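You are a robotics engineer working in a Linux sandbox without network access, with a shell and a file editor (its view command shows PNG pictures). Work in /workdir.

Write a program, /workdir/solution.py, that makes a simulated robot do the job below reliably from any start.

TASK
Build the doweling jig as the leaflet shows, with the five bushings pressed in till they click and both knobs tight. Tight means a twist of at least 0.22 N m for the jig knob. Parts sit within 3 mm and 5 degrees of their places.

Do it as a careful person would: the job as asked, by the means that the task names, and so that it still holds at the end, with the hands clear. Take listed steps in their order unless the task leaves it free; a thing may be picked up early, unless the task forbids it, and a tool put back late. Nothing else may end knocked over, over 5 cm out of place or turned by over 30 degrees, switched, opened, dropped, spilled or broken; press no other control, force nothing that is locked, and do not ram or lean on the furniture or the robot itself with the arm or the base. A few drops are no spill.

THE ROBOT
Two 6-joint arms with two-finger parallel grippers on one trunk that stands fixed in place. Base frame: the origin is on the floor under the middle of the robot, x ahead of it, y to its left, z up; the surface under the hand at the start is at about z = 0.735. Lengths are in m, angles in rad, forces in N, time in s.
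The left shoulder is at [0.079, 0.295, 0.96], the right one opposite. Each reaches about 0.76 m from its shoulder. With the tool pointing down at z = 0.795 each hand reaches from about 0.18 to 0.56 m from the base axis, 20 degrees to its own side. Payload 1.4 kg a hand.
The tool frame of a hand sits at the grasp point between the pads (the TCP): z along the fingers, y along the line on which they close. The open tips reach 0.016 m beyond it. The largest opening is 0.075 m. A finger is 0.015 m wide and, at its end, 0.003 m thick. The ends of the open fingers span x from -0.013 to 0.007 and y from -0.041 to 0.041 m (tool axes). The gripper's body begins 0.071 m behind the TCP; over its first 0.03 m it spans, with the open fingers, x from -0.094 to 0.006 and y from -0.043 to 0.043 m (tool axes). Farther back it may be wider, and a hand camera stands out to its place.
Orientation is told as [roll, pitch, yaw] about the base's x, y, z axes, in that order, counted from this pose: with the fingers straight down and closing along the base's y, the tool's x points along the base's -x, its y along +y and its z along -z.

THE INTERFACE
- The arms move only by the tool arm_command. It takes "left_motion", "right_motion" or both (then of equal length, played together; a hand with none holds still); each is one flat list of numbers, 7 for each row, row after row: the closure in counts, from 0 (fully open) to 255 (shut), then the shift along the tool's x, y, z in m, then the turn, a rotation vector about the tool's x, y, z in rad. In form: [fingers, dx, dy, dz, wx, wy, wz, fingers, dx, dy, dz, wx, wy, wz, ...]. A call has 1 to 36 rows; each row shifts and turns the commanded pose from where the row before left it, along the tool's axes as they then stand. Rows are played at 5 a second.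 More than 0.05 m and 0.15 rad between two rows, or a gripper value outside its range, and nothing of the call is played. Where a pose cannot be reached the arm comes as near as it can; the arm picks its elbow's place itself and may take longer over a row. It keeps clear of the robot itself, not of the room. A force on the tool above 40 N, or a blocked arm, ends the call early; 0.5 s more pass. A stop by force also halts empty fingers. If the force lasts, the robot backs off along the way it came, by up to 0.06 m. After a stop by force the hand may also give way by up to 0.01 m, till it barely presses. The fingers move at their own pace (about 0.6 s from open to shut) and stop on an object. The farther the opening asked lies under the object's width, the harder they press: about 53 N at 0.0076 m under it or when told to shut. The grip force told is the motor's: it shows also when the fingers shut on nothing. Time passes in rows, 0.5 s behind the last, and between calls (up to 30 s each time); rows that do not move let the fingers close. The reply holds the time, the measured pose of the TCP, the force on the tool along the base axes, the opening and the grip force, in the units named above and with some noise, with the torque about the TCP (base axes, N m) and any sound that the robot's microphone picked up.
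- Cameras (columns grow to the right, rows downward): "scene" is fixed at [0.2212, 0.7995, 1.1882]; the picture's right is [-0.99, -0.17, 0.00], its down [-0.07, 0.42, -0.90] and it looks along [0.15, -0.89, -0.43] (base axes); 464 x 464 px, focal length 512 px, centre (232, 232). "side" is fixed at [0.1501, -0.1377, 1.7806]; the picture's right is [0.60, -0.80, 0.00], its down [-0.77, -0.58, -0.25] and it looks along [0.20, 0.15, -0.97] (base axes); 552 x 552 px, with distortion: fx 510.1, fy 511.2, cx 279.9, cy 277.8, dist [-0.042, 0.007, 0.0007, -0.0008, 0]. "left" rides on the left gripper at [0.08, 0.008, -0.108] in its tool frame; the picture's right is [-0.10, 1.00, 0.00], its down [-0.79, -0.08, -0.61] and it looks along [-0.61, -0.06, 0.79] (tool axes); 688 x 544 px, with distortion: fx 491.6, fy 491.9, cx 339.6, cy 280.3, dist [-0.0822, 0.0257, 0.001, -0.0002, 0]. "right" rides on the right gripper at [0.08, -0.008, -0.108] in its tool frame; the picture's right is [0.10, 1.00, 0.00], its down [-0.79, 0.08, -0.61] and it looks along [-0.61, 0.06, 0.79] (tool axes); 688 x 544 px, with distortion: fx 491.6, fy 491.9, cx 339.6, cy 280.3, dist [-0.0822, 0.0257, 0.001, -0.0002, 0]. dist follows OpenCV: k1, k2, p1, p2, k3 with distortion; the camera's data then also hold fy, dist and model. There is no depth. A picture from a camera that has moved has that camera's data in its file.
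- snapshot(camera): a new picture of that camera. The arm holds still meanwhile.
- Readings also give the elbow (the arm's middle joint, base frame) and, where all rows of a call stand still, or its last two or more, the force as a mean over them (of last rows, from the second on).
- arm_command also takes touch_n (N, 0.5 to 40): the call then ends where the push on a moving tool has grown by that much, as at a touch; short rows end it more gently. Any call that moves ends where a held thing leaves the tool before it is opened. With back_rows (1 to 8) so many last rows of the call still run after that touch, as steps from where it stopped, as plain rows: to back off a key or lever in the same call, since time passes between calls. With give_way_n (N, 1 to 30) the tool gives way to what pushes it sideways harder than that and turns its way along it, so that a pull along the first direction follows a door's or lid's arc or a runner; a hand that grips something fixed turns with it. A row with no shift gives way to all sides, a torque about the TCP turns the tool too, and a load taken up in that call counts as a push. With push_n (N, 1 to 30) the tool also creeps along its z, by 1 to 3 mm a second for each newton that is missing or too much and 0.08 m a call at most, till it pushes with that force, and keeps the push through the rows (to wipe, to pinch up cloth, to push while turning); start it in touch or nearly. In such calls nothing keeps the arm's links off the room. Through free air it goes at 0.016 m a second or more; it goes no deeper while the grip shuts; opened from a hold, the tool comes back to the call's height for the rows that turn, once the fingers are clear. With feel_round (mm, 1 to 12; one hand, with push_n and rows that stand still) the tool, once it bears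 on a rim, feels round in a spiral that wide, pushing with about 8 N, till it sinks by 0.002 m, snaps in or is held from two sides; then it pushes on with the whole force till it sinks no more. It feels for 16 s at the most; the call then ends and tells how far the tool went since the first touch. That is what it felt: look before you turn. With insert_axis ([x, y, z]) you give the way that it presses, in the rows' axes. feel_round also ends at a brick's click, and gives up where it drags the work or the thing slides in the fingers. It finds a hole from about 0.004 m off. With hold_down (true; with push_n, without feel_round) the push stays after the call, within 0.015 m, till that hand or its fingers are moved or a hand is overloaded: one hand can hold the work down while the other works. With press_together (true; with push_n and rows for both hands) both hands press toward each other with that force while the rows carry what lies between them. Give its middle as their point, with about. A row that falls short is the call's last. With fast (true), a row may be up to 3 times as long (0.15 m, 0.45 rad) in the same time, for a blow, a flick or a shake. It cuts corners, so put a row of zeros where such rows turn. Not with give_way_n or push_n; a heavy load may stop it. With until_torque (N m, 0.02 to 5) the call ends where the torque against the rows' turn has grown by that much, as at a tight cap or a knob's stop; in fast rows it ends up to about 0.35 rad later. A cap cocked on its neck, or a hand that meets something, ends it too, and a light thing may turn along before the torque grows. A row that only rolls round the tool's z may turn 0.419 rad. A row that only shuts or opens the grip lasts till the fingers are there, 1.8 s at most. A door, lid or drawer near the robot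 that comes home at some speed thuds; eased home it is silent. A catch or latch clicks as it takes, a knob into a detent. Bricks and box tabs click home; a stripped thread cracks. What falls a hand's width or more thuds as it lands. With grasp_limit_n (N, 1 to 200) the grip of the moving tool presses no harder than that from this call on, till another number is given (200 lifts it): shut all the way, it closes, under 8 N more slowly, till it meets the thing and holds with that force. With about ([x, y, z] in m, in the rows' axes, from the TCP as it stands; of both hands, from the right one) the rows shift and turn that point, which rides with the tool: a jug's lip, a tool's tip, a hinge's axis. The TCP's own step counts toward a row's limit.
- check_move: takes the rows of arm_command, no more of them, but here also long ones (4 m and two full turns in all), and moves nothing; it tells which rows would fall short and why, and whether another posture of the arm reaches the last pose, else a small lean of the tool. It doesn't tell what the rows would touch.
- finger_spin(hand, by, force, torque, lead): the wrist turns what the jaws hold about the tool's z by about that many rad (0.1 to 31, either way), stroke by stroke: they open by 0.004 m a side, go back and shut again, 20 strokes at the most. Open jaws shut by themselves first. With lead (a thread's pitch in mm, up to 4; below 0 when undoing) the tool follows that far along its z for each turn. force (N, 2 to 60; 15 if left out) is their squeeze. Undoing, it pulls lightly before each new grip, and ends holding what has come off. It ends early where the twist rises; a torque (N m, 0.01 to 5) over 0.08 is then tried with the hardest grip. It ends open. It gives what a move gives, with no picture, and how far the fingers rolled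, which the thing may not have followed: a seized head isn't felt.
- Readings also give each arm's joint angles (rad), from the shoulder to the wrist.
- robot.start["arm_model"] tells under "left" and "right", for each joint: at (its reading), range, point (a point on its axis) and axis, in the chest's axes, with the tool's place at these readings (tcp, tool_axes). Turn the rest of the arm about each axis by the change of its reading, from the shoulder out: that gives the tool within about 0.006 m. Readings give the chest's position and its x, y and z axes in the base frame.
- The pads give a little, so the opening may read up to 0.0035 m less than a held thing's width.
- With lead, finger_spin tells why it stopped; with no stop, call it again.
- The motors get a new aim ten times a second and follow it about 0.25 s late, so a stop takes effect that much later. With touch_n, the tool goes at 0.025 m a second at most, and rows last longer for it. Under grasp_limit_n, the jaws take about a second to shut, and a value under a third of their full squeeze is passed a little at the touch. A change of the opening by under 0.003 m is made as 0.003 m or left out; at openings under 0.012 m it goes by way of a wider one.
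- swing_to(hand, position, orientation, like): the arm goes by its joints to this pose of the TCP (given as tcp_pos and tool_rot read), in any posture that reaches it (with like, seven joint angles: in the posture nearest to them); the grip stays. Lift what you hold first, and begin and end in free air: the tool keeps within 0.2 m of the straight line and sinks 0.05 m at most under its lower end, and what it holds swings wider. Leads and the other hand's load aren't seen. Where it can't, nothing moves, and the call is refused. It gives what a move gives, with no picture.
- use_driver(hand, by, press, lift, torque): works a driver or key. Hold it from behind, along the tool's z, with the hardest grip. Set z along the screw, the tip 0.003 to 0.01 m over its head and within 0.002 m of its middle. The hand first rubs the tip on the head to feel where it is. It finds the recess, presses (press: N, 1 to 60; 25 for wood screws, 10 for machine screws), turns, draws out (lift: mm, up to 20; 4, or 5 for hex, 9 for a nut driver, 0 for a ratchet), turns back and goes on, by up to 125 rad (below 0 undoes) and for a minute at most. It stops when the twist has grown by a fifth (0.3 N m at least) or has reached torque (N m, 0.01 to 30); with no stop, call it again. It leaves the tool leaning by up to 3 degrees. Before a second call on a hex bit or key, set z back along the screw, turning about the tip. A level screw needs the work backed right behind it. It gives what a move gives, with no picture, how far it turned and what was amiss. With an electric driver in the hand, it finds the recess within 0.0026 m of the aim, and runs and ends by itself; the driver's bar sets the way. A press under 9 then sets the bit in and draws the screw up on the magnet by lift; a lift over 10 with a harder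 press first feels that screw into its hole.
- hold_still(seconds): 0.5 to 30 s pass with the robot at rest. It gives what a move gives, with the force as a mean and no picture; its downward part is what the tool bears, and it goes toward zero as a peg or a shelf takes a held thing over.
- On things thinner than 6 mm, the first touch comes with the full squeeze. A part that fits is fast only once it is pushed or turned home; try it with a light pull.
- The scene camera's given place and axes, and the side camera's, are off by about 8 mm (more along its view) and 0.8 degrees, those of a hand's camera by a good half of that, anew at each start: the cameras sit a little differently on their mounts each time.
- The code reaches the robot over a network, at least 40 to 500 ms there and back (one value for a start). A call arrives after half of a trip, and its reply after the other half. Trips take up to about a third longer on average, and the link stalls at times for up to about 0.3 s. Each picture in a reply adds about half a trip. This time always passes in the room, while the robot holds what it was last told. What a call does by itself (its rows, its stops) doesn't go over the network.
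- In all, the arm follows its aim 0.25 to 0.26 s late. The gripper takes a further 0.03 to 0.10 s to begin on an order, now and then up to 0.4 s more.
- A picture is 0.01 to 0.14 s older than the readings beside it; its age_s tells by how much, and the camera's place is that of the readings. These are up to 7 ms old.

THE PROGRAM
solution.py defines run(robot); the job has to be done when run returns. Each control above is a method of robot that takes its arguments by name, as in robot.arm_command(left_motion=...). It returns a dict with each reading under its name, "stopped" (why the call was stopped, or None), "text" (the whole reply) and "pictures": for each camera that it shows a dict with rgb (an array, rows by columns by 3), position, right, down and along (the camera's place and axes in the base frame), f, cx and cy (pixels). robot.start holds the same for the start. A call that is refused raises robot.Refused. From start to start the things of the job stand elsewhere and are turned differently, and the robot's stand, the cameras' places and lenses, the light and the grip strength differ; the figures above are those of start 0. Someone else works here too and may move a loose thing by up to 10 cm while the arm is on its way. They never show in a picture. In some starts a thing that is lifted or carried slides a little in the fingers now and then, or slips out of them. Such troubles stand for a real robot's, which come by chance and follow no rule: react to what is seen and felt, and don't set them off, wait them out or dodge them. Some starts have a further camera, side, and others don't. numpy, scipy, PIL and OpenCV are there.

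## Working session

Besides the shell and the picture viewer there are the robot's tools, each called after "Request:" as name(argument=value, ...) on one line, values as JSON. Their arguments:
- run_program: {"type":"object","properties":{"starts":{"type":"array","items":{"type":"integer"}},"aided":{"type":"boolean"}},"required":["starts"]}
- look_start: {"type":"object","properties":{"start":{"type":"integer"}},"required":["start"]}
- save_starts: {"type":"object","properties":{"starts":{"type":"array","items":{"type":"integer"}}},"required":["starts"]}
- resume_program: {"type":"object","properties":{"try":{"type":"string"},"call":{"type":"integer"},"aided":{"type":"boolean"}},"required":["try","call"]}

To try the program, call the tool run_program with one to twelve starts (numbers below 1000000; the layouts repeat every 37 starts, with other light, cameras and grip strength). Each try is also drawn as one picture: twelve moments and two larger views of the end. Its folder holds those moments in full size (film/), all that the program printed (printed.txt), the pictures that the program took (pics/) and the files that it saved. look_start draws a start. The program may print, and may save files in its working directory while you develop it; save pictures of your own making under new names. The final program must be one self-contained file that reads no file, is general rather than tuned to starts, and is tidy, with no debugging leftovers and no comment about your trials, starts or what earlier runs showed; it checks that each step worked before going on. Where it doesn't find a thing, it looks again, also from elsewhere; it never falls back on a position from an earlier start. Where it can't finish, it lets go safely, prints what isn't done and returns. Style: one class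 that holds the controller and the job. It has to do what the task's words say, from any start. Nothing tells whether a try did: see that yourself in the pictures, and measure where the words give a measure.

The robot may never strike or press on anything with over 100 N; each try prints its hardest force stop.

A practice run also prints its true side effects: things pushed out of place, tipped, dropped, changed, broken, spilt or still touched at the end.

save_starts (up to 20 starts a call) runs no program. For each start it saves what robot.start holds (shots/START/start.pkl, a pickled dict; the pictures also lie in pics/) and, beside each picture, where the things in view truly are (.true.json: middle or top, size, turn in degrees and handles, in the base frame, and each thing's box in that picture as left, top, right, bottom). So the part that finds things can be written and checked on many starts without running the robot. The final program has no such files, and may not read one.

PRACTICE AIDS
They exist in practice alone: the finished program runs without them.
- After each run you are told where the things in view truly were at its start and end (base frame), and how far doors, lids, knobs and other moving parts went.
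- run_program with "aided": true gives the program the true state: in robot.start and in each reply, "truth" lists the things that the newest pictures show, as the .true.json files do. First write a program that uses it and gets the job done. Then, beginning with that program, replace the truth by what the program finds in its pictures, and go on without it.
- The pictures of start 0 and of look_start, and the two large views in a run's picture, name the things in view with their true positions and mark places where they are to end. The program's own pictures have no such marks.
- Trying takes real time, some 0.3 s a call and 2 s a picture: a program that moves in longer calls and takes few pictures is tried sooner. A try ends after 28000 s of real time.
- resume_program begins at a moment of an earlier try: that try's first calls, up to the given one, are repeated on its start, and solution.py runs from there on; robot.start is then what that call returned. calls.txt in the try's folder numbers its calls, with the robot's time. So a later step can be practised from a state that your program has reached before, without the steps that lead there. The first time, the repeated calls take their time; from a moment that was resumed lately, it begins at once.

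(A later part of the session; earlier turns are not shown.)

```bash
cd /workdir; cat dev/i_act.py
```

```text
    # ------------------------------------------------------------ handling parts

    def held_by(self, hand):
        return [part for part in self.parts if part.parent == hand]

    def refind(self, view, part):
        """Fits a part that should lie before the hand anew, if enough of it is in view. Raises a Mishap unless it lies about as was believed."""
        if self.visible_edges(view, part)[2] < 0.25:
            return
        self.parts.remove(part)
        view.unexplained = self.unexplained(view)
        way = rest_of(part)
        centre = place(part.frame, local(way.frame, TABLE * UP))
        turns = np.arange(-3, 4) * 2 * DEG if part.kind in FOOTPRINTS else way.turns
        found = self.identify([view], part.kind, [turned(part.frame, centre, turn) for turn in turns], 0.011)
        if found.score < (SURE if part.kind in MARKS else FAINT):
            raise Lost(part, f"the {part.kind} is not where it was")
        self.parts.append(part)
        change = twist_between(part.frame, found.frame)
        part.frame = found.frame
        if part.kind in FOOTPRINTS:
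            part.frame = part.frame @ pose((-change[:3] @ part.frame[:3, 0], 0, 0))
            if not self.fit_lengthwise(view, part):
                raise Lost(part, f"the {part.kind} does not end where it did")
        self.forget(part, on_bench(1.5 * MM, min(3 * DEG, MM / RADIUS[part.kind]) * (len(turns) > 1)))
        if self.sight(view, part, 0.3) > 0.5 and self.turn_over(view, part):
            raise Mishap(f"the {part.kind} lies the other way up")
        if abs(change[5]) > 9 * DEG and part.kind != "knob":
            raise Mishap(f"the {part.kind} has turned")

    def pick(self, move):
        """Takes the part as planned and lifts it."""
        part, hand = move.part, move.hand

        def aim(back):
            tool = self.where(part) @ move.take
            return shifted(tool, back * retreat(tool, move.aslant))

        self.set_jaws(hand, move.opening + 0.014)
        self.go_to(hand, aim(HOVER))
        self.settle(hand, aim(0.03), 5 * MM, 6 * MM)
        self.shunned.append((hand, aim(0)))
        self.refind(self.look(hand), part)
        if self.margin(hand, aim(0)) < 0.005:
            raise Mishap(f"the {part.kind} is out of reach in this grip")
        self.set_jaws(hand, move.opening)
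        if not (self.settle(hand, aim(0.025), 2 * MM, 5 * MM) and self.settle(hand, aim(0.008), MM, 3 * MM)
                and self.settle(hand, aim(0), MM, MM, step=3 * MM)):
            raise Mishap(f"the hand did not get to the {part.kind}")
        squeeze = move.width - self.work_jaws(hand, 0)
        if not move.least < squeeze < 4.5 * MM:
            self.work_jaws(hand, move.opening)
            raise Lost(part, f"the fingers did not get the {part.kind} squarely")
        self.shunned.pop()
        self.carried, move.origin = move, part.frame
        nominal, tool = inverse(move.hold), self.tool(hand)
        move.grasp = shifted(nominal, (local(tool, part.frame[:3, 3]) - nominal[:3, 3]) * (1, 0, 1))
        part.parent, part.frame = hand, move.grasp
        self.forget(part, HOLD_SPREADS[0])
        self.steer(hand, [shifted(tool, 0.008 * UP + back * retreat(tool, move.aslant)) for back in (0, HOVER)], 0.025, rest=0)

    def push(self, part):
        """Pushes a part that no hand can take a little way along the bench, with the shut fingertips."""
        cost, hand, first, shift = self.plan_push(part)
        if np.isfinite(cost):
            self.shunned.append((hand, first))
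            first = shifted(first, -part.frame[:3, 3])
            self.set_jaws(hand, 0.035)
            self.go_to(hand, shifted(first, part.frame[:3, 3] + 0.035 * UP))
            self.work_jaws(hand, 0.035)
            self.refind(self.look(hand), part)
            self.work_jaws(hand, 0)
            first = shifted(first, part.frame[:3, 3])
            if self.settle(hand, shifted(first, 0.025 * UP), 2 * MM, 4 * MM) and self.settle(hand, first, 1.5 * MM, 1.5 * MM, step=5 * MM):
                self.steer(hand, [shifted(first, shift)], 3 * MM)
                part.frame = shifted(part.frame, 0.8 * shift)
        raise Lost(part, f"no hand could bring the {part.kind} from where it lay")

    def check_hold(self, move):
        """Looks at the held part; it counts as slid in the fingers if that explains the picture clearly better.
        Returns the view."""
        part, hand = move.part, move.hand
        if self.reading[hand + "_gripper_width"] < move.width - 6 * MM:
            raise Lost(part, f"the {part.kind} slipped out")
        view = self.look(hand)
        before, best = self.memory(), (-1,)
        for slid, spread in enumerate(HOLD_SPREADS):
            if best[0] < 0.8 - 0.06 * slid:
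                self.recall(before)
                part.frame = move.grasp
                self.forget(part, spread + np.repeat([0, 0.2 * move.roll], 3))
                best = max(best, (max(self.sight(view, part, 0.4), 0.35) - 0.08 * slid, slid, self.memory()), key=lambda fit: fit[0])
        self.recall(best[2])
        if part.kind in FOOTPRINTS:
            self.fit_lengthwise(view, part)
        if best[1]:
            move.grasp = part.frame
        return view

    def see_jig(self, view):
        """Corrects the place of the bed and of what stands on it, as this hand sees them."""
        self.loosen(self.bed, np.array([0.6 * MM, 0.6 * MM, 0, 0, 0, 0.3 * DEG]))
        if self.sight(view, self.bed, 0.7) < 0.7:
            doubt = self.doubt.copy()
            self.loosen(self.bed, np.array([6 * MM, 6 * MM, 0, 0, 0, 3 * DEG]))
            share = self.sight(view, self.bed, 0.6)
            if share < 0.6:
                self.doubt = doubt
            if share < 0.4 and len(self.visible_edges(view, self.bed)[0]) > 60:
                raise Lost(self.bed, "the bed is not where it was")
        for seat in self.seats:
            if seat.done and seat.kind in ("stop", "spacer", "bar"):
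                self.sight(view, seat.part, 0.6)

    def look_past(self, move, view, tool):
        """Sees the jig from where, beside this pose, the held bar hides it least."""
        def shown(beside):
            supposed = Record(**{**vars(view), "joints": self.joints_for(move.hand, beside)})
            return sum(len(self.visible_edges(supposed, seat.part)[0]) for seat in self.seats if seat.kind == "spacer")

        besides = [shifted(tool, self.bed.frame[:3, :3] @ (x, y, 0.015)) for x in (0, -0.04, 0.04, -0.08, 0.08) for y in (-0.05, 0.05)]
        besides = [beside for beside in besides if np.isfinite(self.rate(move.hand, beside[None], OPEN, move.part, 0))]
        if besides:
            self.steer(move.hand, [max(besides, key=shown)], 0.025, rest=2)
            self.see_jig(self.check_hold(move))
            self.steer(move.hand, [tool], 0.025)

    def feed(self, move, goal, entry, end, sweeps=5):
        """Lets the held part down toward its goal in short, soft steps. Where it catches, it is swept lightly across
        the spot, each time another way. Returns how far above and how far beside its goal it is left."""
        part, hand = move.part, move.hand
        ends, width = leading_points(part.kind) * (goal[2, 2] > 0.7), self.reading[hand + "_gripper_width"]
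        idle = solve_joints(hand, self.command[hand]) - self.joints(hand)

        def aim(offset, force=0 * UP, turn=0.0):
            frame = twisted(goal, centre + np.r_[offset, 0, 0, turn])
            return chain(hand, self.loaded(hand, frame @ inverse(part.frame), place(frame, ends).mean(0), force) + idle)[0]

        centre, depth, tried, stopped = np.zeros(6), np.inf, 0, None
        for left in range(70, -1, -1):
            offsets = place(self.where(part), ends) - place(goal, ends)
            height, aside = offsets[:, 2].max(), np.hypot(offsets[:, 0], offsets[:, 1]).max()
            caught, slid = height > depth + 3.5 * MM, abs(self.reading[hand + "_gripper_width"] - width) > MM
            if height < end or caught and (tried == sweeps or height < end + 2 * MM) or slid or stopped or not left:
                return height, aside
            if height < entry - 3 * MM:
                centre = (centre + np.r_[offsets[:, :2].mean(0), 0, 0, 0, twist_between(goal, self.where(part))[5]]) / 2
            if caught:
                way, turn = rot_z(1.95 * left)[:, 0], self.random.normal(0, 0.5 * MM / RADIUS[part.kind]) * (len(ends) > 1)
                push = (2.5 + 0.4 * tried * (height < entry - 3 * MM)) * -UP
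                aims = 3 * [aim((height + 2.5 * MM) * UP - SWEEP * way, turn=turn)] + 2 * [aim(height * UP - SWEEP * way, push, turn)]
                aims += [aim(height * UP + share * SWEEP * way, push + 0.3 * norm(push) * way, turn) for share in np.linspace(-1, 1, 5)]
                depth, tried = height - 5 * MM, tried + 1
            else:
                depth = max(min(depth, height) - (3 if height > entry - 2 * MM else 6) * MM, end - 4 * MM)
                aims, tried = [aim(depth * UP)], tried * (height > entry - 3 * MM)
            stopped = self.play({hand: self.rows(hand, aims, 0.03)})

    def let_go(self, move):
        self.relax(move.hand)
        self.carried = None
        self.work_jaws(move.hand, move.width + 2 * LET_GO)

    def rise(self, hand, height=0.03):
        self.steer(hand, [shifted(self.tool(hand), height * UP)], rest=0)

    def put_down(self, move, goal):
        """Sets the held part down on the bench; one that has slid too far to be set straight is left to tip over."""
        part, hand = move.part, move.hand

        def aim(above):
            if not self.allows(move, [goal @ inverse(part.frame)]):
                part.frame = inverse(move.hold)
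            return shifted(goal, above * UP) @ inverse(part.frame)

        self.travel(hand, aim(0.03))
        self.check_hold(move)
        with suppress(Mishap):
            self.settle(hand, aim(0.008), 2 * MM, 3 * MM, place(part.frame, leading_points(part.kind)))
        self.feed(move, goal, 0.003, MM, 0)
        self.let_go(move)
        part.parent, part.frame = None, goal
        self.forget(part, on_bench(3 * MM, 5 * DEG))
        self.rise(hand, HOVER)

    def seat_frame(self, seat, index):
        """Where the part belongs, in the bed's frame; a bushing's hole goes with the bar."""
        frame = seat.frames[index].copy()
        if seat.kind in HEADS:
            bar = next(part for part in self.parts if part.kind == "bar")
            frame[:2, 3] = place(bar.frame, (frame[0, 3] * np.sign(bar.frame[0, 0]), 0, 0))[:2]
        return frame

    def insert(self, move, seat):
        """Brings the held part over its seat and feeds it onto its pegs or stud, or into its hole."""
        part, hand = move.part, move.hand
        ends, end = leading_points(part.kind), seat.proud + (3 if part.kind in HEADS else 1.5) * MM
        enough = seat.entry - 5 * MM if part.kind in HEADS else end + 2.5 * MM

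        def goal():
            return self.bed.frame @ self.seat_frame(seat, move.goal)

        def aim(above):
            return shifted(goal(), (seat.entry + above) * UP) @ inverse(part.frame)

        self.travel(hand, aim(0.022))
        for _ in range(5):
            self.settle(hand, aim(0.01), 3 * MM, 4 * MM)
            view = self.check_hold(move)
            self.look_past(move, view, aim(0.01)) if part.kind == "bar" else self.see_jig(view)
            if not self.allows(move, [aim(0), aim(end - seat.entry)]):
                break
            self.settle(hand, aim(0.003), 1.2 * MM, 2 * MM, place(part.frame, ends))
            self.see_jig(self.check_hold(move))
            self.settle(hand, aim(0.002), 0.6 * MM, 1.5 * MM, place(part.frame, ends))
            height, aside = self.feed(move, goal(), seat.entry, end)
            if height < enough and aside < 4.5 * MM:
                return
            self.relax(hand)
            self.steer(hand, [aim(0.01)], 0.008)
            self.loosen(self.bed, np.array([2 * MM, 2 * MM, 0, 0, 0, DEG]))
        self.shunned.append((hand, aim(end - seat.entry)))
        raise Mishap(f"the {part.kind} would not go to its place")

    def suppose_seated(self, seat, raised=0.0):
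        """From now on the seat's part counts as resting there unfastened, or as caught so much higher and askew."""
        part = seat.part
        part.parent, part.frame = self.bed, shifted(seat.frame, (seat.proud + raised) * UP)
        spread = (1.5, 1.5, 3, 5, 5, 0.2) if raised else (0.4, 0.4, 2, 0.05, 0.05, 20 if seat.kind == "knob" else 0.2)
        self.forget(part, np.repeat([MM, DEG], 3) * spread)

    def is_seated(self, view, seat):
        """Whether the view shows the seat's part down in its place; a bushing only has to be in its hole."""
        self.see_jig(view)
        for raised in (0, 7 * MM)[:1 + (seat.kind in HEADS)]:
            self.suppose_seated(seat, raised)
            if self.sight(view, seat.part, 0.55) > 0.55:
                return seat.part.frame[2, 3] < seat.frame[2, 3] + seat.proud + (11 if seat.kind in HEADS else 3.5) * MM
        self.suppose_seated(seat)
        return False

    def leave_seated(self, move, seat):
        """Lets the part go, and sees that it stays at its seat."""
        hand = move.hand
        self.let_go(move)
        seat.part, seat.frame = move.part, self.seat_frame(seat, move.goal)
        self.suppose_seated(seat)
        if seat.kind == "knob":
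            self.work_jaws(hand, 0.05)
        seen = self.is_seated(self.look(hand), seat)
        self.rise(hand, max(seat.entry + 0.012, 0.035))
        self.confirm(seat, seen)

    def confirm(self, seat, seen=False):
        """Makes sure, by more looks if need be, that the seat's part is there."""
        part = seat.part
        for _ in range(3):
            for view in [] if seen else self.look_at(place(self.where(part), (0, 0, 0.01)), 0.08):
                seen = self.is_seated(view, seat)
                self.shunned.append((view.hand, self.tool(view.hand)))
        if not seen:
            seat.part = None
            raise Lost(part, f"the {part.kind} did not stay at its place")
        if not seat.proud:
            part.frame[2, 3] = seat.frame[2, 3]
            self.forget(part, np.repeat([MM, DEG], 3) * (0.4, 0.4, 0.1, 0.05, 0.02, 0.2))

    # ------------------------------------------------------------ pressing and screwing

    def lean_on(self, hand, tools, point, force, rest=2, **options):
        """Goes through these poses while pressing down on the point."""
        aims = [chain(hand, self.loaded(hand, tool, point, -force * UP))[0] for tool in tools]
        return self.play({hand: self.rows(hand, aims, 0.03)}, rest, **options)

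    def press(self, seat):
        """Presses the bushing in with the shut fingertips, harder and harder, till it clicks."""
        part = seat.part

        def top():
            return place(self.where(part), (0, 0, HEAD * MM))

        tools, options = shifted(poking((0, -8, 8, -14, 14, -20, 20, -28, 28), (0, -15, 15, -28, 28)), top()), []
        for hand in HANDS:
            way = abs(solve_joints(hand, tools) - self.joints(hand)).max(1)
            costs = self.rate(hand, tools, 0, part, 0.03) + 4 * (1 + tools[:, 2, 2]) + 2 * abs(tools[:, 2, 1]) + 0.3 * way
            options += [(costs[index], hand, index) for index in np.flatnonzero(np.isfinite(costs))]
        for _, hand, index in sorted(options):
            if joint_margin(self.loaded(hand, tools[index], top(), -38 * UP)) > 0.02:
                break
        else:
            raise Mishap(f"no hand can press the {part.kind}")
        offset, tip = shifted(tools[index], -top()), local(tools[index], top())
        self.set_jaws(hand, 0.035)
        self.go_to(hand, shifted(offset, top() + 0.02 * UP))
        self.is_seated(self.look(hand), seat)
        self.set_jaws(hand, 0)
        self.play({hand: []}, rest=2)
        self.settle(hand, shifted(offset, top() + 0.005 * UP), MM, 2 * MM, [tip], 0.008)
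        self.steer(hand, [shifted(offset, top() - 0.002 * UP)], 3 * MM)
        start = self.tool(hand)
        for force in (8, 16, 22, 27, 31, 35, 38) * int(place(start, tip)[2] < top()[2] + 6 * MM):
            stopped = self.lean_on(hand, [start], place(start, tip), force)
            if stopped or self.clicked() or norm((place(self.tool(hand), tip) - top())[:2]) > 7 * MM:
                break
        self.play({hand: self.rows(hand, [self.as_read(hand, shifted(start, up * UP)) for up in (0, 0.025)], 0.03)}, rest=0)
        if not self.clicked():
            self.shunned.append((hand, start))
            self.confirm(seat)
            raise Mishap(f"the {part.kind} did not click")
        part.frame = seat.frame.copy()

    def clicked(self):
        return "snap" in self.heard or "click" in self.heard

    def free_arc(self, hand, part, tools):
        """For poses that follow each other around the knob: the costs along the arc from each, for half a turn."""
        costs = self.rate(hand, tools, 0.05, part, 0.01)
        return costs[..., (np.arange(tools.shape[-3])[:, None] + np.arange(31)) % tools.shape[-3]]

    def best_stroke(self, part):
        """The hand, its first pose in the knob's frame and the angle for the best way to turn the knob."""
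        frame, best = pose(self.where(part)[:3, 3]), (0.0,)
        holds = np.array([pose(axes=rot_z(-step * ARC_STEP)) for step in range(60)]) @ KNOB_HOLDS[:, None]
        for hand in HANDS:
            costs = self.free_arc(hand, part, frame @ holds)
            worth = np.arange(31) / (1 + 0.5 * costs.cumsum(-1) / np.arange(1, 32) + 0.15 * np.maximum.accumulate(costs, -1))
            lean, first, steps = np.unravel_index(worth.argmax(), worth.shape)
            if worth.max() > best[0]:
                best = worth.max(), hand, holds[lean, first], steps * ARC_STEP
        if not best[0]:
            raise Mishap("no hand can turn the knob")
        return best[1:]

    def stroke(self, hand, axis, angle, piece, force, limit):
        """Turns the gripped knob clockwise, piece by piece, pressing on it so that the bed stays put.
        Returns how far it went, and the twists that were felt; it stops at the limit."""
        start, twists, done = self.tool(hand), [], 0.0
        if force:
            self.lean_on(hand, [start], axis, force, rest=0)
        while done < angle - DEG and (not twists or twists[-1] < limit):
            angles = np.linspace(done, min(done + piece, angle), int(np.ceil(min(piece, angle - done) / (7.5 * DEG))) + 1)[1:]
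            guard = {"until_torque": 0.2} if piece > 10 * DEG else {}
            stopped = self.lean_on(hand, [turned(start, axis, -a) for a in angles], axis, force, **guard)
            twists.append(limit if stopped else self.reading[hand + "_torque"][2])
            done = angles[-1]
        self.relax(hand)
        return wrap(heading(start[:3, 1]) - heading(self.tool(hand)[:3, 1]) - np.pi / 2) + np.pi / 2, twists

    def start_knob(self, move, seat):
        """Gives the knob, still in the grip it came in, its first turn, and tries by a light pull whether the thread
        has taken; if not, it is set on anew."""
        part, hand = move.part, move.hand
        for left in range(2, -1, -1):
            axis = self.where(part)[:3, 3]
            costs = self.free_arc(hand, part, np.array([turned(self.tool(hand), axis, -step * ARC_STEP) for step in range(60)]))[0]
            self.stroke(hand, axis, np.isfinite(costs[1:].cumsum()).sum() * ARC_STEP, np.pi, 4, 0.3)
            if not left or self.holds_fast(hand):
                break
            self.rise(hand, 0.015)
            self.insert(move, seat)
        move.goal = np.argmax(seat.frames[:, :3, 0] @ self.bed.frame[:3, :3].T @ self.where(part)[:3, 0])

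    def holds_fast(self, hand):
        """Whether what the hand grips withstands a light pull."""
        before = self.tool(hand)
        self.steer(hand, [shifted(before, 0.012 * UP)], 4 * MM)
        return self.tool(hand)[2, 3] < before[2, 3] + 4.5 * MM

    def see_knob(self, hand, part):
        view = self.look(hand)
        self.see_jig(view)
        self.loosen(part, (0, 0, MM, 0, 0, 20 * DEG))
        return self.sight(view, part, 0.5)

    def screw_down(self, seat):
        """Runs the knob down its stud stroke by stroke, and tightens it."""
        part, seated = seat.part, seat.frames[0, 2, 3]
        hand, hold, angle = self.best_stroke(part)
        self.set_jaws(hand, 0.05)
        self.go_to(hand, shifted(hold, self.where(part)[:3, 3] + 0.025 * UP))
        self.see_knob(hand, part)
        drag, snug, total, tightenings = [0.03], False, 0.0, 0
        while total < 20 * np.pi and tightenings < 3:
            axis = self.where(part)[:3, 3]
            self.settle(hand, shifted(hold, axis), 2 * MM, 2 * MM)
            if self.work_jaws(hand, 0) < 0.033:
                self.work_jaws(hand, 0.05)
                self.rise(hand)
                raise Mishap("the fingers missed the knob")
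            near, idle = part.frame[2, 3] < seated + 2.3 * MM, np.median(drag)
            if snug:
                went, twists = self.stroke(hand, axis, min(angle, 45 * DEG), 3 * DEG, 22, idle + TIGHT)
            else:
                went, twists = self.stroke(hand, axis, angle, 45 * DEG if near else np.pi, 12 * near, idle + 0.2)
                drag += twists
            tight = snug and max(twists) > idle + (TIGHT if not tightenings else 0.7 * TIGHT)
            tightenings += snug and max(twists) > idle + 0.2
            snug, before, total = max(twists) >= idle + 0.2, total, total + max(went, 10 * DEG)
            part.frame = twisted(part.frame, np.array([0, 0, -PITCH * went / (2 * np.pi), 0, 0, -went]))
            part.frame[2, 3] = max(part.frame[2, 3], seated)
            self.work_jaws(hand, 0.05)
            if snug or total // (3 * np.pi) > before // (3 * np.pi):
                self.see_knob(hand, part)
            if tight:
                self.rise(hand)
                if part.frame[2, 3] > seated + 2.5 * MM:
                    raise Mishap("the knob jammed before it was down")
                return
            back = [shifted(turned(hold, np.zeros(3), -a), self.where(part)[:3, 3]) for a in np.linspace(went, 0, 2 + int(went / 0.3))[1:]]
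            self.play({hand: self.rows(hand, [self.as_read(hand, tool) for tool in back], fast=True)}, fast=True)
        self.rise(hand)
        raise Mishap("the knob did not get tight")
```

```bash
cd /workdir; cat dev/f_find.py; cat dev/j_job.py
```

```text
    # ------------------------------------------------------------ finding things

    def unexplained(self, view, but=()):
        """The pixels that show neither the gripper nor a known thing."""
        camera, free = self.camera(view), view.free.copy()
        for part in self.parts:
            for solid in part.shape[:1 + 4 * (part is self.bed) + 3 * (part.kind in HEADS)] * (part not in but):
                corners = place(self.where(part, view), corners_of(solid))
                if local(camera, corners)[:, 2].min() > 0.02:
                    paint_out(free, project(view, camera, corners), 7)
        return free

    def bench_map(self, views, height, but=()):
        """Seen from above: how much the bench at this height looks like wood or any solid thing, how pale and how rich
        in edges it is, and where that is known. Things already found are left out."""
        points = bench_at(height)
        total = np.zeros((*points.shape[:2], 5), np.float32)
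        for view in views:
            camera = self.camera(view)
            free = view.unexplained = self.unexplained(view, but)
            pixels, away = project(view, camera, points), camera[:3, 3] - points
            distance = np.linalg.norm(away, axis=2)
            weight = sample(free, pixels, cv2.INTER_NEAREST) * (away[..., 2] > 0.5 * distance) * away[..., 2] / distance**3
            weight[weight > 0] *= ~crossed(PLINTH, points[weight > 0], camera[:3, 3], 5 * MM)
            if weight.any():
                colour = np.log(sample(cv2.blur(view.rgb, (3, 3)), pixels) + np.float32(10))
                warmth, light = colour[..., 0] - colour[..., 2], colour[..., 1]
                warmth -= np.percentile(warmth[weight > 0], 15)
                light -= np.median(light[(weight > 0) & (warmth < 0.04)])
                edges = sample(cv2.GaussianBlur(np.linalg.norm(edge_field(view, 0), axis=2)**2, (0, 0), 3), pixels)
                layers = np.dstack([(warmth - 0.07) / 0.08, (light - 0.18) / 0.1, (-light - 0.25) / 0.2, 7 * edges, np.ones_like(light)])
                total += weight[..., None] * layers.clip(0, 1)
        warm, pale, dark, edgy = (total[..., :4] / (total[..., 4:] + 1e-9)).transpose(2, 0, 1)
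        return Record(wood=np.maximum(warm, pale), solid=np.maximum(warm, dark), pale=pale, edgy=edgy, known=total[..., 4] > 0)

    def bed_guesses(self, view):
        """The frames at which the bed may lie, by the patches of wood in a view."""
        bench = self.bench_map([view], 0.02, but=self.parts)
        peaks = footprint_peaks(bench.wood, bench.known, (0.285, 0.115), np.arange(0, np.pi, 4 * DEG), 2)
        frames = [pose((x, y, TABLE), rot_z(turn)) for _, x, y, yaw in peaks for turn in (yaw, yaw + np.pi)]
        return [frame for frame in frames + [self.bed.frame] if frame[:3, 0] @ self.bed.frame[:3, 0] > 0.5] if self.tied else frames

    def find_bed(self, views):
        """Finds the bed, and which way round it lies, in the views of one hand, whose own errors may still be unknown.
        Of the guesses that fit one view it keeps the one that the others bear out best."""
        def fit(view):
            self.renew_play(view.hand, view.joints)
            return self.sight(view, self.bed, 0.5), len(self.visible_edges(view, self.bed)[0])

        before, guesses, best = self.memory(), [], (0.68, None)
        for view, frame in [(view, frame) for view in views for frame in self.bed_guesses(view)]:
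            self.bed.frame = self.bed.frame if self.tied else frame
            self.nudge(view, self.bed, frame)
            guesses.append((fit(view), view, self.memory()))
            self.recall(before)
        for first, seen_in, memory in sorted(guesses, key=lambda guess: -guess[0][0] * guess[0][1] / (guess[0][1] + 15))[:5]:
            self.recall(memory)
            shares, counts = np.transpose([first] + [fit(view) for view in views if view is not seen_in])
            if shares @ counts / (counts.sum() + 40) > best[0]:
                best = shares @ counts / (counts.sum() + 40), self.memory()
        self.recall(best[1] or before)
        if best[1]:
            self.tied.add(views[0].hand)
        for view in views:
            view.fields = {}

    def best_views(self, views, spot, count=3):
        """The views that show this spot of the bench best."""
        around = spot + 0.014 * np.array([[0, 0, 0], [1, 0, 0], [-1, 0, 0], [0, 1, 0], [0, -1, 0]])
        rated = []
        for view in views:
            camera = self.camera(view)
            eye = camera[:3, 3]
            shown = in_view(view, project(view, camera, around))
            shown[shown] = ~self.hidden(around[shown], eye, view)
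            if shown.sum() >= 3:
                rated.append((shown.mean()**2 * (eye[2] - spot[2])**0.5 / norm(eye - spot)**1.5, len(rated), view))
        return [view for rating, _, view in sorted(rated, reverse=True)[:count] if rating > 0.45 * max(rated)[0]]

    def match(self, views, kind, frames, reach, together=True):
        """Shifts each frame along the bench, by up to reach, to where its edges fit best: (score, frame), best first."""
        shifts, found = np.mgrid[-7:8, -7:8].reshape(2, -1).T * reach / 7, []
        for frame in frames:
            scores, total = [np.zeros(len(shifts))], 20
            for view in views:
                (*edges, shown), camera = self.visible_edges(view, new_part(kind, frame)), self.camera(view)
                if len(edges[0]) >= 15:
                    spots, pixels, normals = trace(view, camera, frame, *edges)
                    moved = pixels + np.einsum("nik,tk->tni", pixel_motion(view, camera, spots)[..., :2], shifts)
                    blur = 3 if reach / 7 * view.focal[0] / norm(camera[:3, 3] - frame[:3, 3]) > 2.4 else 1.5 if together else 1
                    scores.append(field_score(view, blur, moved, normals) * len(spots))
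                    total += len(spots) * (1 if kind in FOOTPRINTS else max(1, 0.8 / shown))
            score = np.sum(scores, 0)
            found.append(((score.max() if together else np.max(scores, 1).sum()) / total, shifted(frame, np.r_[shifts[score.argmax()], 0])))
        return sorted(found, key=lambda pair: -pair[0])

    def surroundings(self, view, kind, frame):
        """How many stray edges lie just around the thing, how much better it stands out from the bench than its
        border does, and its colour against the bench: lightness, redness and yellowness, as logs of ratios."""
        camera = self.camera(view)
        eye, outside = local(frame, camera[:3, 3]), np.ones_like(view.free)
        for solid in SHAPES[kind]:
            if solid.kind != "ring":
                paint_out(outside, project(view, camera, place(frame, corners_of(solid))), 1)
        scale = view.focal[0] / norm(eye)
        x, y, width, height = cv2.boundingRect(1 - outside)
        box = np.s_[max(y - 45, 0):y + height + 45, max(x - 45, 0):x + width + 45]
        out, inward = (cv2.distanceTransform(mask, cv2.DIST_L2, 3) for mask in (outside[box], 1 - outside[box]))
        free, colour = view.unexplained[box] > 0, np.log(cv2.blur(view.rgb[box], (3, 3)) + 8.0) @ TINTS
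        own, border = free & (inward > 0.8 * MM * scale), free & (out > 1.5 + MM * scale) & (out < 1.5 + 5 * MM * scale)
        ground = colour[free & (out > 8 * MM * scale) & (out < 45)]
        if min(own.sum(), border.sum(), len(ground)) < 10:
            return np.full(5, np.nan)
        colour -= np.median(ground[ground[:, 1] + ground[:, 2] <= np.median(ground[:, 1] + ground[:, 2])], 0)
        odd = np.minimum(np.linalg.norm(colour / (0.6, 0.035, 0.045), axis=2), 1)
        stray = (np.linalg.norm(edge_field(view, 0)[box][border], axis=1)**4).sum() / ((out > 0) & (out < 1.2)).sum()
        return np.r_[stray, odd[own].mean() - odd[border].mean(), np.median(colour[own], 0)]

    def identify(self, views, kind, frames, reach):
        """The likeliest place of a thing of this kind that lies about like one of the frames: its score and frame."""
        best = Record(score=-1.0, kind=kind, frame=frames[0])
        coarse = self.match(views, kind, frames, reach)
        for score, frame in coarse[:6]:
            if score > max(0.12, coarse[0][0] - 0.15):
                turns = np.linspace(-6, 6, 5) * DEG * np.sqrt(min(1, 0.03 / RADIUS[kind])) if len(frames) > 1 else [0]
                score, frame = self.match(views, kind, [twisted(frame, np.r_[np.zeros(5), turn]) for turn in turns], 2.5 * MM, False)[0]
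                looks = np.array([self.surroundings(view, kind, frame) for view in views])
                if np.isfinite(looks).any() and not self.taken(frame):
                    looks = np.nanmean(looks, 0)
                    low, high = np.reshape(COLOURS[kind], (3, 2)).T
                    off_colour = np.maximum(np.maximum(low - looks[2:], looks[2:] - high), 0) @ (0.4, 1.5, 1.2)
                    total = score * (1 + 1.4 * looks[1]) - 0.22 * looks[0] - off_colour
                    if total > best.score:
                        best = Record(score=total, kind=kind, frame=frame)
        return best

    def best_sightings(self, views, spot, kinds, ways=1):
        """For each kind and way to rest: how well it explains what these views show at a spot. Best first."""
        views = self.best_views(views, spot + (TABLE + 0.01) * UP)
        found = [self.identify(views, kind, laid_out(way, spot), 0.014 + 0.005 * (RADIUS[kind] > 0.035))
                 for kind in kinds for way in RESTS[kind][:ways]]
        return sorted(found, key=lambda sighting: -sighting.score)

    def taken(self, frame):
        """Whether a known thing is already there."""
        spot = place(frame, [(0, 0, 2 * MM)])
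        return any(distance_to(part.shape, local(self.where(part), spot))[0] < 6 * MM for part in self.parts)

    def accept(self, views, sighting):
        """Takes the sighted thing into what is believed."""
        part = self.add(new_part(sighting.kind, sighting.frame), on_bench(2 * MM, 0.1 * MM / RADIUS[sighting.kind] * 12))
        for view in self.best_views(views, sighting.frame[:3, 3] + 0.02 * UP, 3 + 5 * (part.kind in FOOTPRINTS)):
            self.renew_play(view.hand, view.joints)
            self.sight(view, part, 0.55)
        for view in views:
            view.unexplained = self.unexplained(view)
        self.span = min(self.span[0], part.frame[1, 3]), max(self.span[1], part.frame[1, 3])

    def find_large(self, views, ways=1):
        """Finds the long parts and the holder."""
        bench = self.bench_map(views, 0.012)
        for kind in filter(self.lacking, FOOTPRINTS):
            peaks = footprint_peaks(bench.wood, bench.known, FOOTPRINTS[kind], np.arange(0, np.pi, 4 * DEG), 4)
            found = [self.identify(self.best_views(views, np.array([x, y, TABLE + 0.02])), kind,
                                   [pose((x, y, 0), rot_z(yaw + turn * DEG)) @ way.frame for turn in range(-6, 7, 2)], 0.011)
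                     for _, x, y, yaw in peaks for way in RESTS[kind][:min(ways, 3)]]
            best = max(found, key=lambda sighting: sighting.score, default=None)
            if best and best.score > SURE:
                self.accept(views, best)

    def find_small(self, views, ways=1, count=60, looks=8):
        """Finds the small parts that are lacking; goes for a close look at those that the views leave in doubt."""
        def kinds():
            return [kind for kind in RESTS if kind not in FOOTPRINTS and self.lacking(kind)]

        bench = self.bench_map(views, 0.008)
        wanted = (abs(BENCH - self.bed.frame[:2, 3]) < (0.4, 0.56)).all(2) & (BENCH[..., 0] < 0.78)
        doubtful = []
        for rank, spot in enumerate(blobs(bench, wanted)[:count]):
            for best in self.best_sightings(views, spot, kinds(), ways)[:1]:
                if best.score > SURE:
                    self.accept(views, best)
                elif best.score > 0.2:
                    doubtful.append((best.score - 0.004 * rank, best.frame))
        for _, frame in sorted(doubtful, key=lambda pair: -pair[0]):
            if looks and kinds() and not self.taken(frame):
                looks -= 1
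                for view in self.look_at(frame[:3, 3], 0.1):
                    best = self.best_sightings([view], frame[:3, 3] * (1, 1, 0), kinds(), ways)[0]
                    if best.score > LIKELY:
                        self.accept([view], best)

    def survey(self, ways=1):
        """Looks over the whole bench with both hands, each time from somewhat other places."""
        offset, views = SURVEY_OFFSETS[self.surveys % len(SURVEY_OFFSETS)], []
        for hand in HANDS:
            self.set_jaws(hand, OPEN)
            if self.surveys:
                self.park(hand)
        self.surveys += 1
        for lookouts in zip(*LOOKOUTS.values()):
            aims = {hand: within_range(hand, pose(np.add(at[:3], offset), rot_z(at[4]) @ rot_y(at[3]) @ DOWN))
                    for hand, at in zip(HANDS, lookouts)}
            self.play({hand: self.rows(hand, [aim], straight=False) for hand, aim in aims.items()}, rest=2)
            views += [self.look(hand) for hand in HANDS]
        for hand in HANDS[::-1]:
            own = [view for view in views if view.hand == hand]
            if self.surveys == 1:
                self.fit_camera(own)
            self.find_bed(own)
        views = [view for view in views if view.hand in self.tied]
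        if views:
            leaflet = leaflet_in(self.bench_map(views, 0), self.bed.frame[0, 3] + 0.12)
            if leaflet is not None and self.lacking("leaflet"):
                self.add(new_part("leaflet", leaflet), np.zeros(6))
            self.find_large(views, ways)
            self.find_small(views, ways)

    # ------------------------------------------------------------ the job

    def find_all(self):
        """Looks over the bench till the bed and all the parts are known."""
        while self.surveys < 3 and (len(self.tied) < 2 or any(self.lacking(seat.kind) for seat in self.seats)):
            self.survey()
        if len(self.tied) < 2:
            raise Mishap("the bed was not found")
        spots = [part.frame[:2, 3] for part in self.parts if part.kind != "leaflet"]
        self.bench_area = cv2.convexHull(np.array(spots, np.float32))

    def search(self, kind, spot):
        """Looks for a part around the spot where it was last known, and then all over the bench."""
        for offset in (0, 0), (0.1, 0.1), (0.1, -0.1), (-0.1, -0.1), (-0.1, 0.1):
            if self.lacking(kind):
                views = self.look_at(np.r_[spot[:2] + offset, TABLE], 0.2)
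                if views:
                    self.find_large(views, 9) if kind in FOOTPRINTS else self.find_small(views, 9, 12, 2)
        if self.lacking(kind) and self.surveys < 7:
            self.survey(9)

    def fetch(self, seat):
        """Brings a part to its seat, by way of the bench where its first grip won't do."""
        if not self.loose(seat.kind) and self.surveys < 7:
            self.survey(9)
        for _ in range(4):
            if not self.loose(seat.kind):
                raise Mishap(f"no {seat.kind} was found")
            lift = 6 * MM * (seat.kind in HEADS or seat.kind == "knob")
            goals = np.array([shifted(self.bed.frame @ frame, lift * UP) for frame in seat.frames])
            move = self.plan(self.loose(seat.kind), goals, seat.entry + 0.012 - lift)
            if not np.isfinite(move.cost):
                self.push(self.loose(seat.kind)[self.random.integers(len(self.loose(seat.kind)))])
            self.pick(move)
            if move.stage is None:
                self.insert(move, seat)
                if seat.kind == "knob":
                    self.start_knob(move, seat)
                return self.leave_seated(move, seat)
            self.put_down(move, move.stage)
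        raise Mishap(f"no good grip on the {seat.kind} was found")

    def recover(self, mishap, seat):
        """Gets the hands empty and clear, and finds again what was lost; it may have dropped into the seat."""
        lost = getattr(mishap, "part", None)
        if lost and lost is not self.bed:
            last, dropped = inverse(self.bed.frame) @ self.where(lost), lost.parent in HANDS
            self.parts = [part for part in self.parts if part is not lost]
            self.carried = None
        for hand in HANDS:
            if self.tool(hand)[2, 3] < TABLE + 0.15:
                self.relax(hand)
                self.rise(hand, 0.03 if self.margin(hand, shifted(self.tool(hand), 0.03 * UP)) > 0.03 else 0.01)
        if self.carried:
            self.put_down(self.carried, self.carried.origin)
        if lost is self.bed:
            self.loosen(self.bed, on_bench(0.06, 0.3))
            self.survey()
        elif lost:
            at_seat = norm((last - seat.frames[0])[:2, 3]) < 0.012
            if not (at_seat and dropped):
                self.search(lost.kind, place(self.bed.frame, last[:3, 3]))
            if at_seat and self.lacking(lost.kind):
                self.parts.append(lost)
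                seat.part, seat.frame = lost, self.seat_frame(seat, np.argmax(seat.frames[:, :3, 0] @ last[:3, 0]))
                self.suppose_seated(seat)
                self.confirm(seat)

    def fit(self, seat):
        """Does one step of the leaflet; after a mishap it goes on from what then is the case."""
        last, self.heard = None, ""
        for _ in range(12):
            try:
                if last:
                    print(f"Trying again: {last}.")
                    self.recover(last, seat)
                if seat.part is None:
                    self.fetch(seat)
                if seat.kind in HEADS:
                    self.press(seat)
                if seat.kind == "knob":
                    self.screw_down(seat)
                seat.done = True
                return
            except Mishap as mishap:
                last = mishap
        raise last

    def build(self):
        try:
            self.find_all()
            for seat in self.seats:
                self.fit(seat)
        except Mishap as mishap:
            print(f"Stopped: {mishap}.")
        with suppress(Mishap):
            if self.carried:
                self.put_down(self.carried, self.carried.origin)
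        for hand in HANDS:
            with suppress(Mishap):
                self.park(hand)
        undone = [seat.kind for seat in self.seats if not seat.done]
        print("Not done: " + ", ".join(undone) + "." if undone else "The jig is built.")


def run(robot):
    JigBuilder(robot).build()
```

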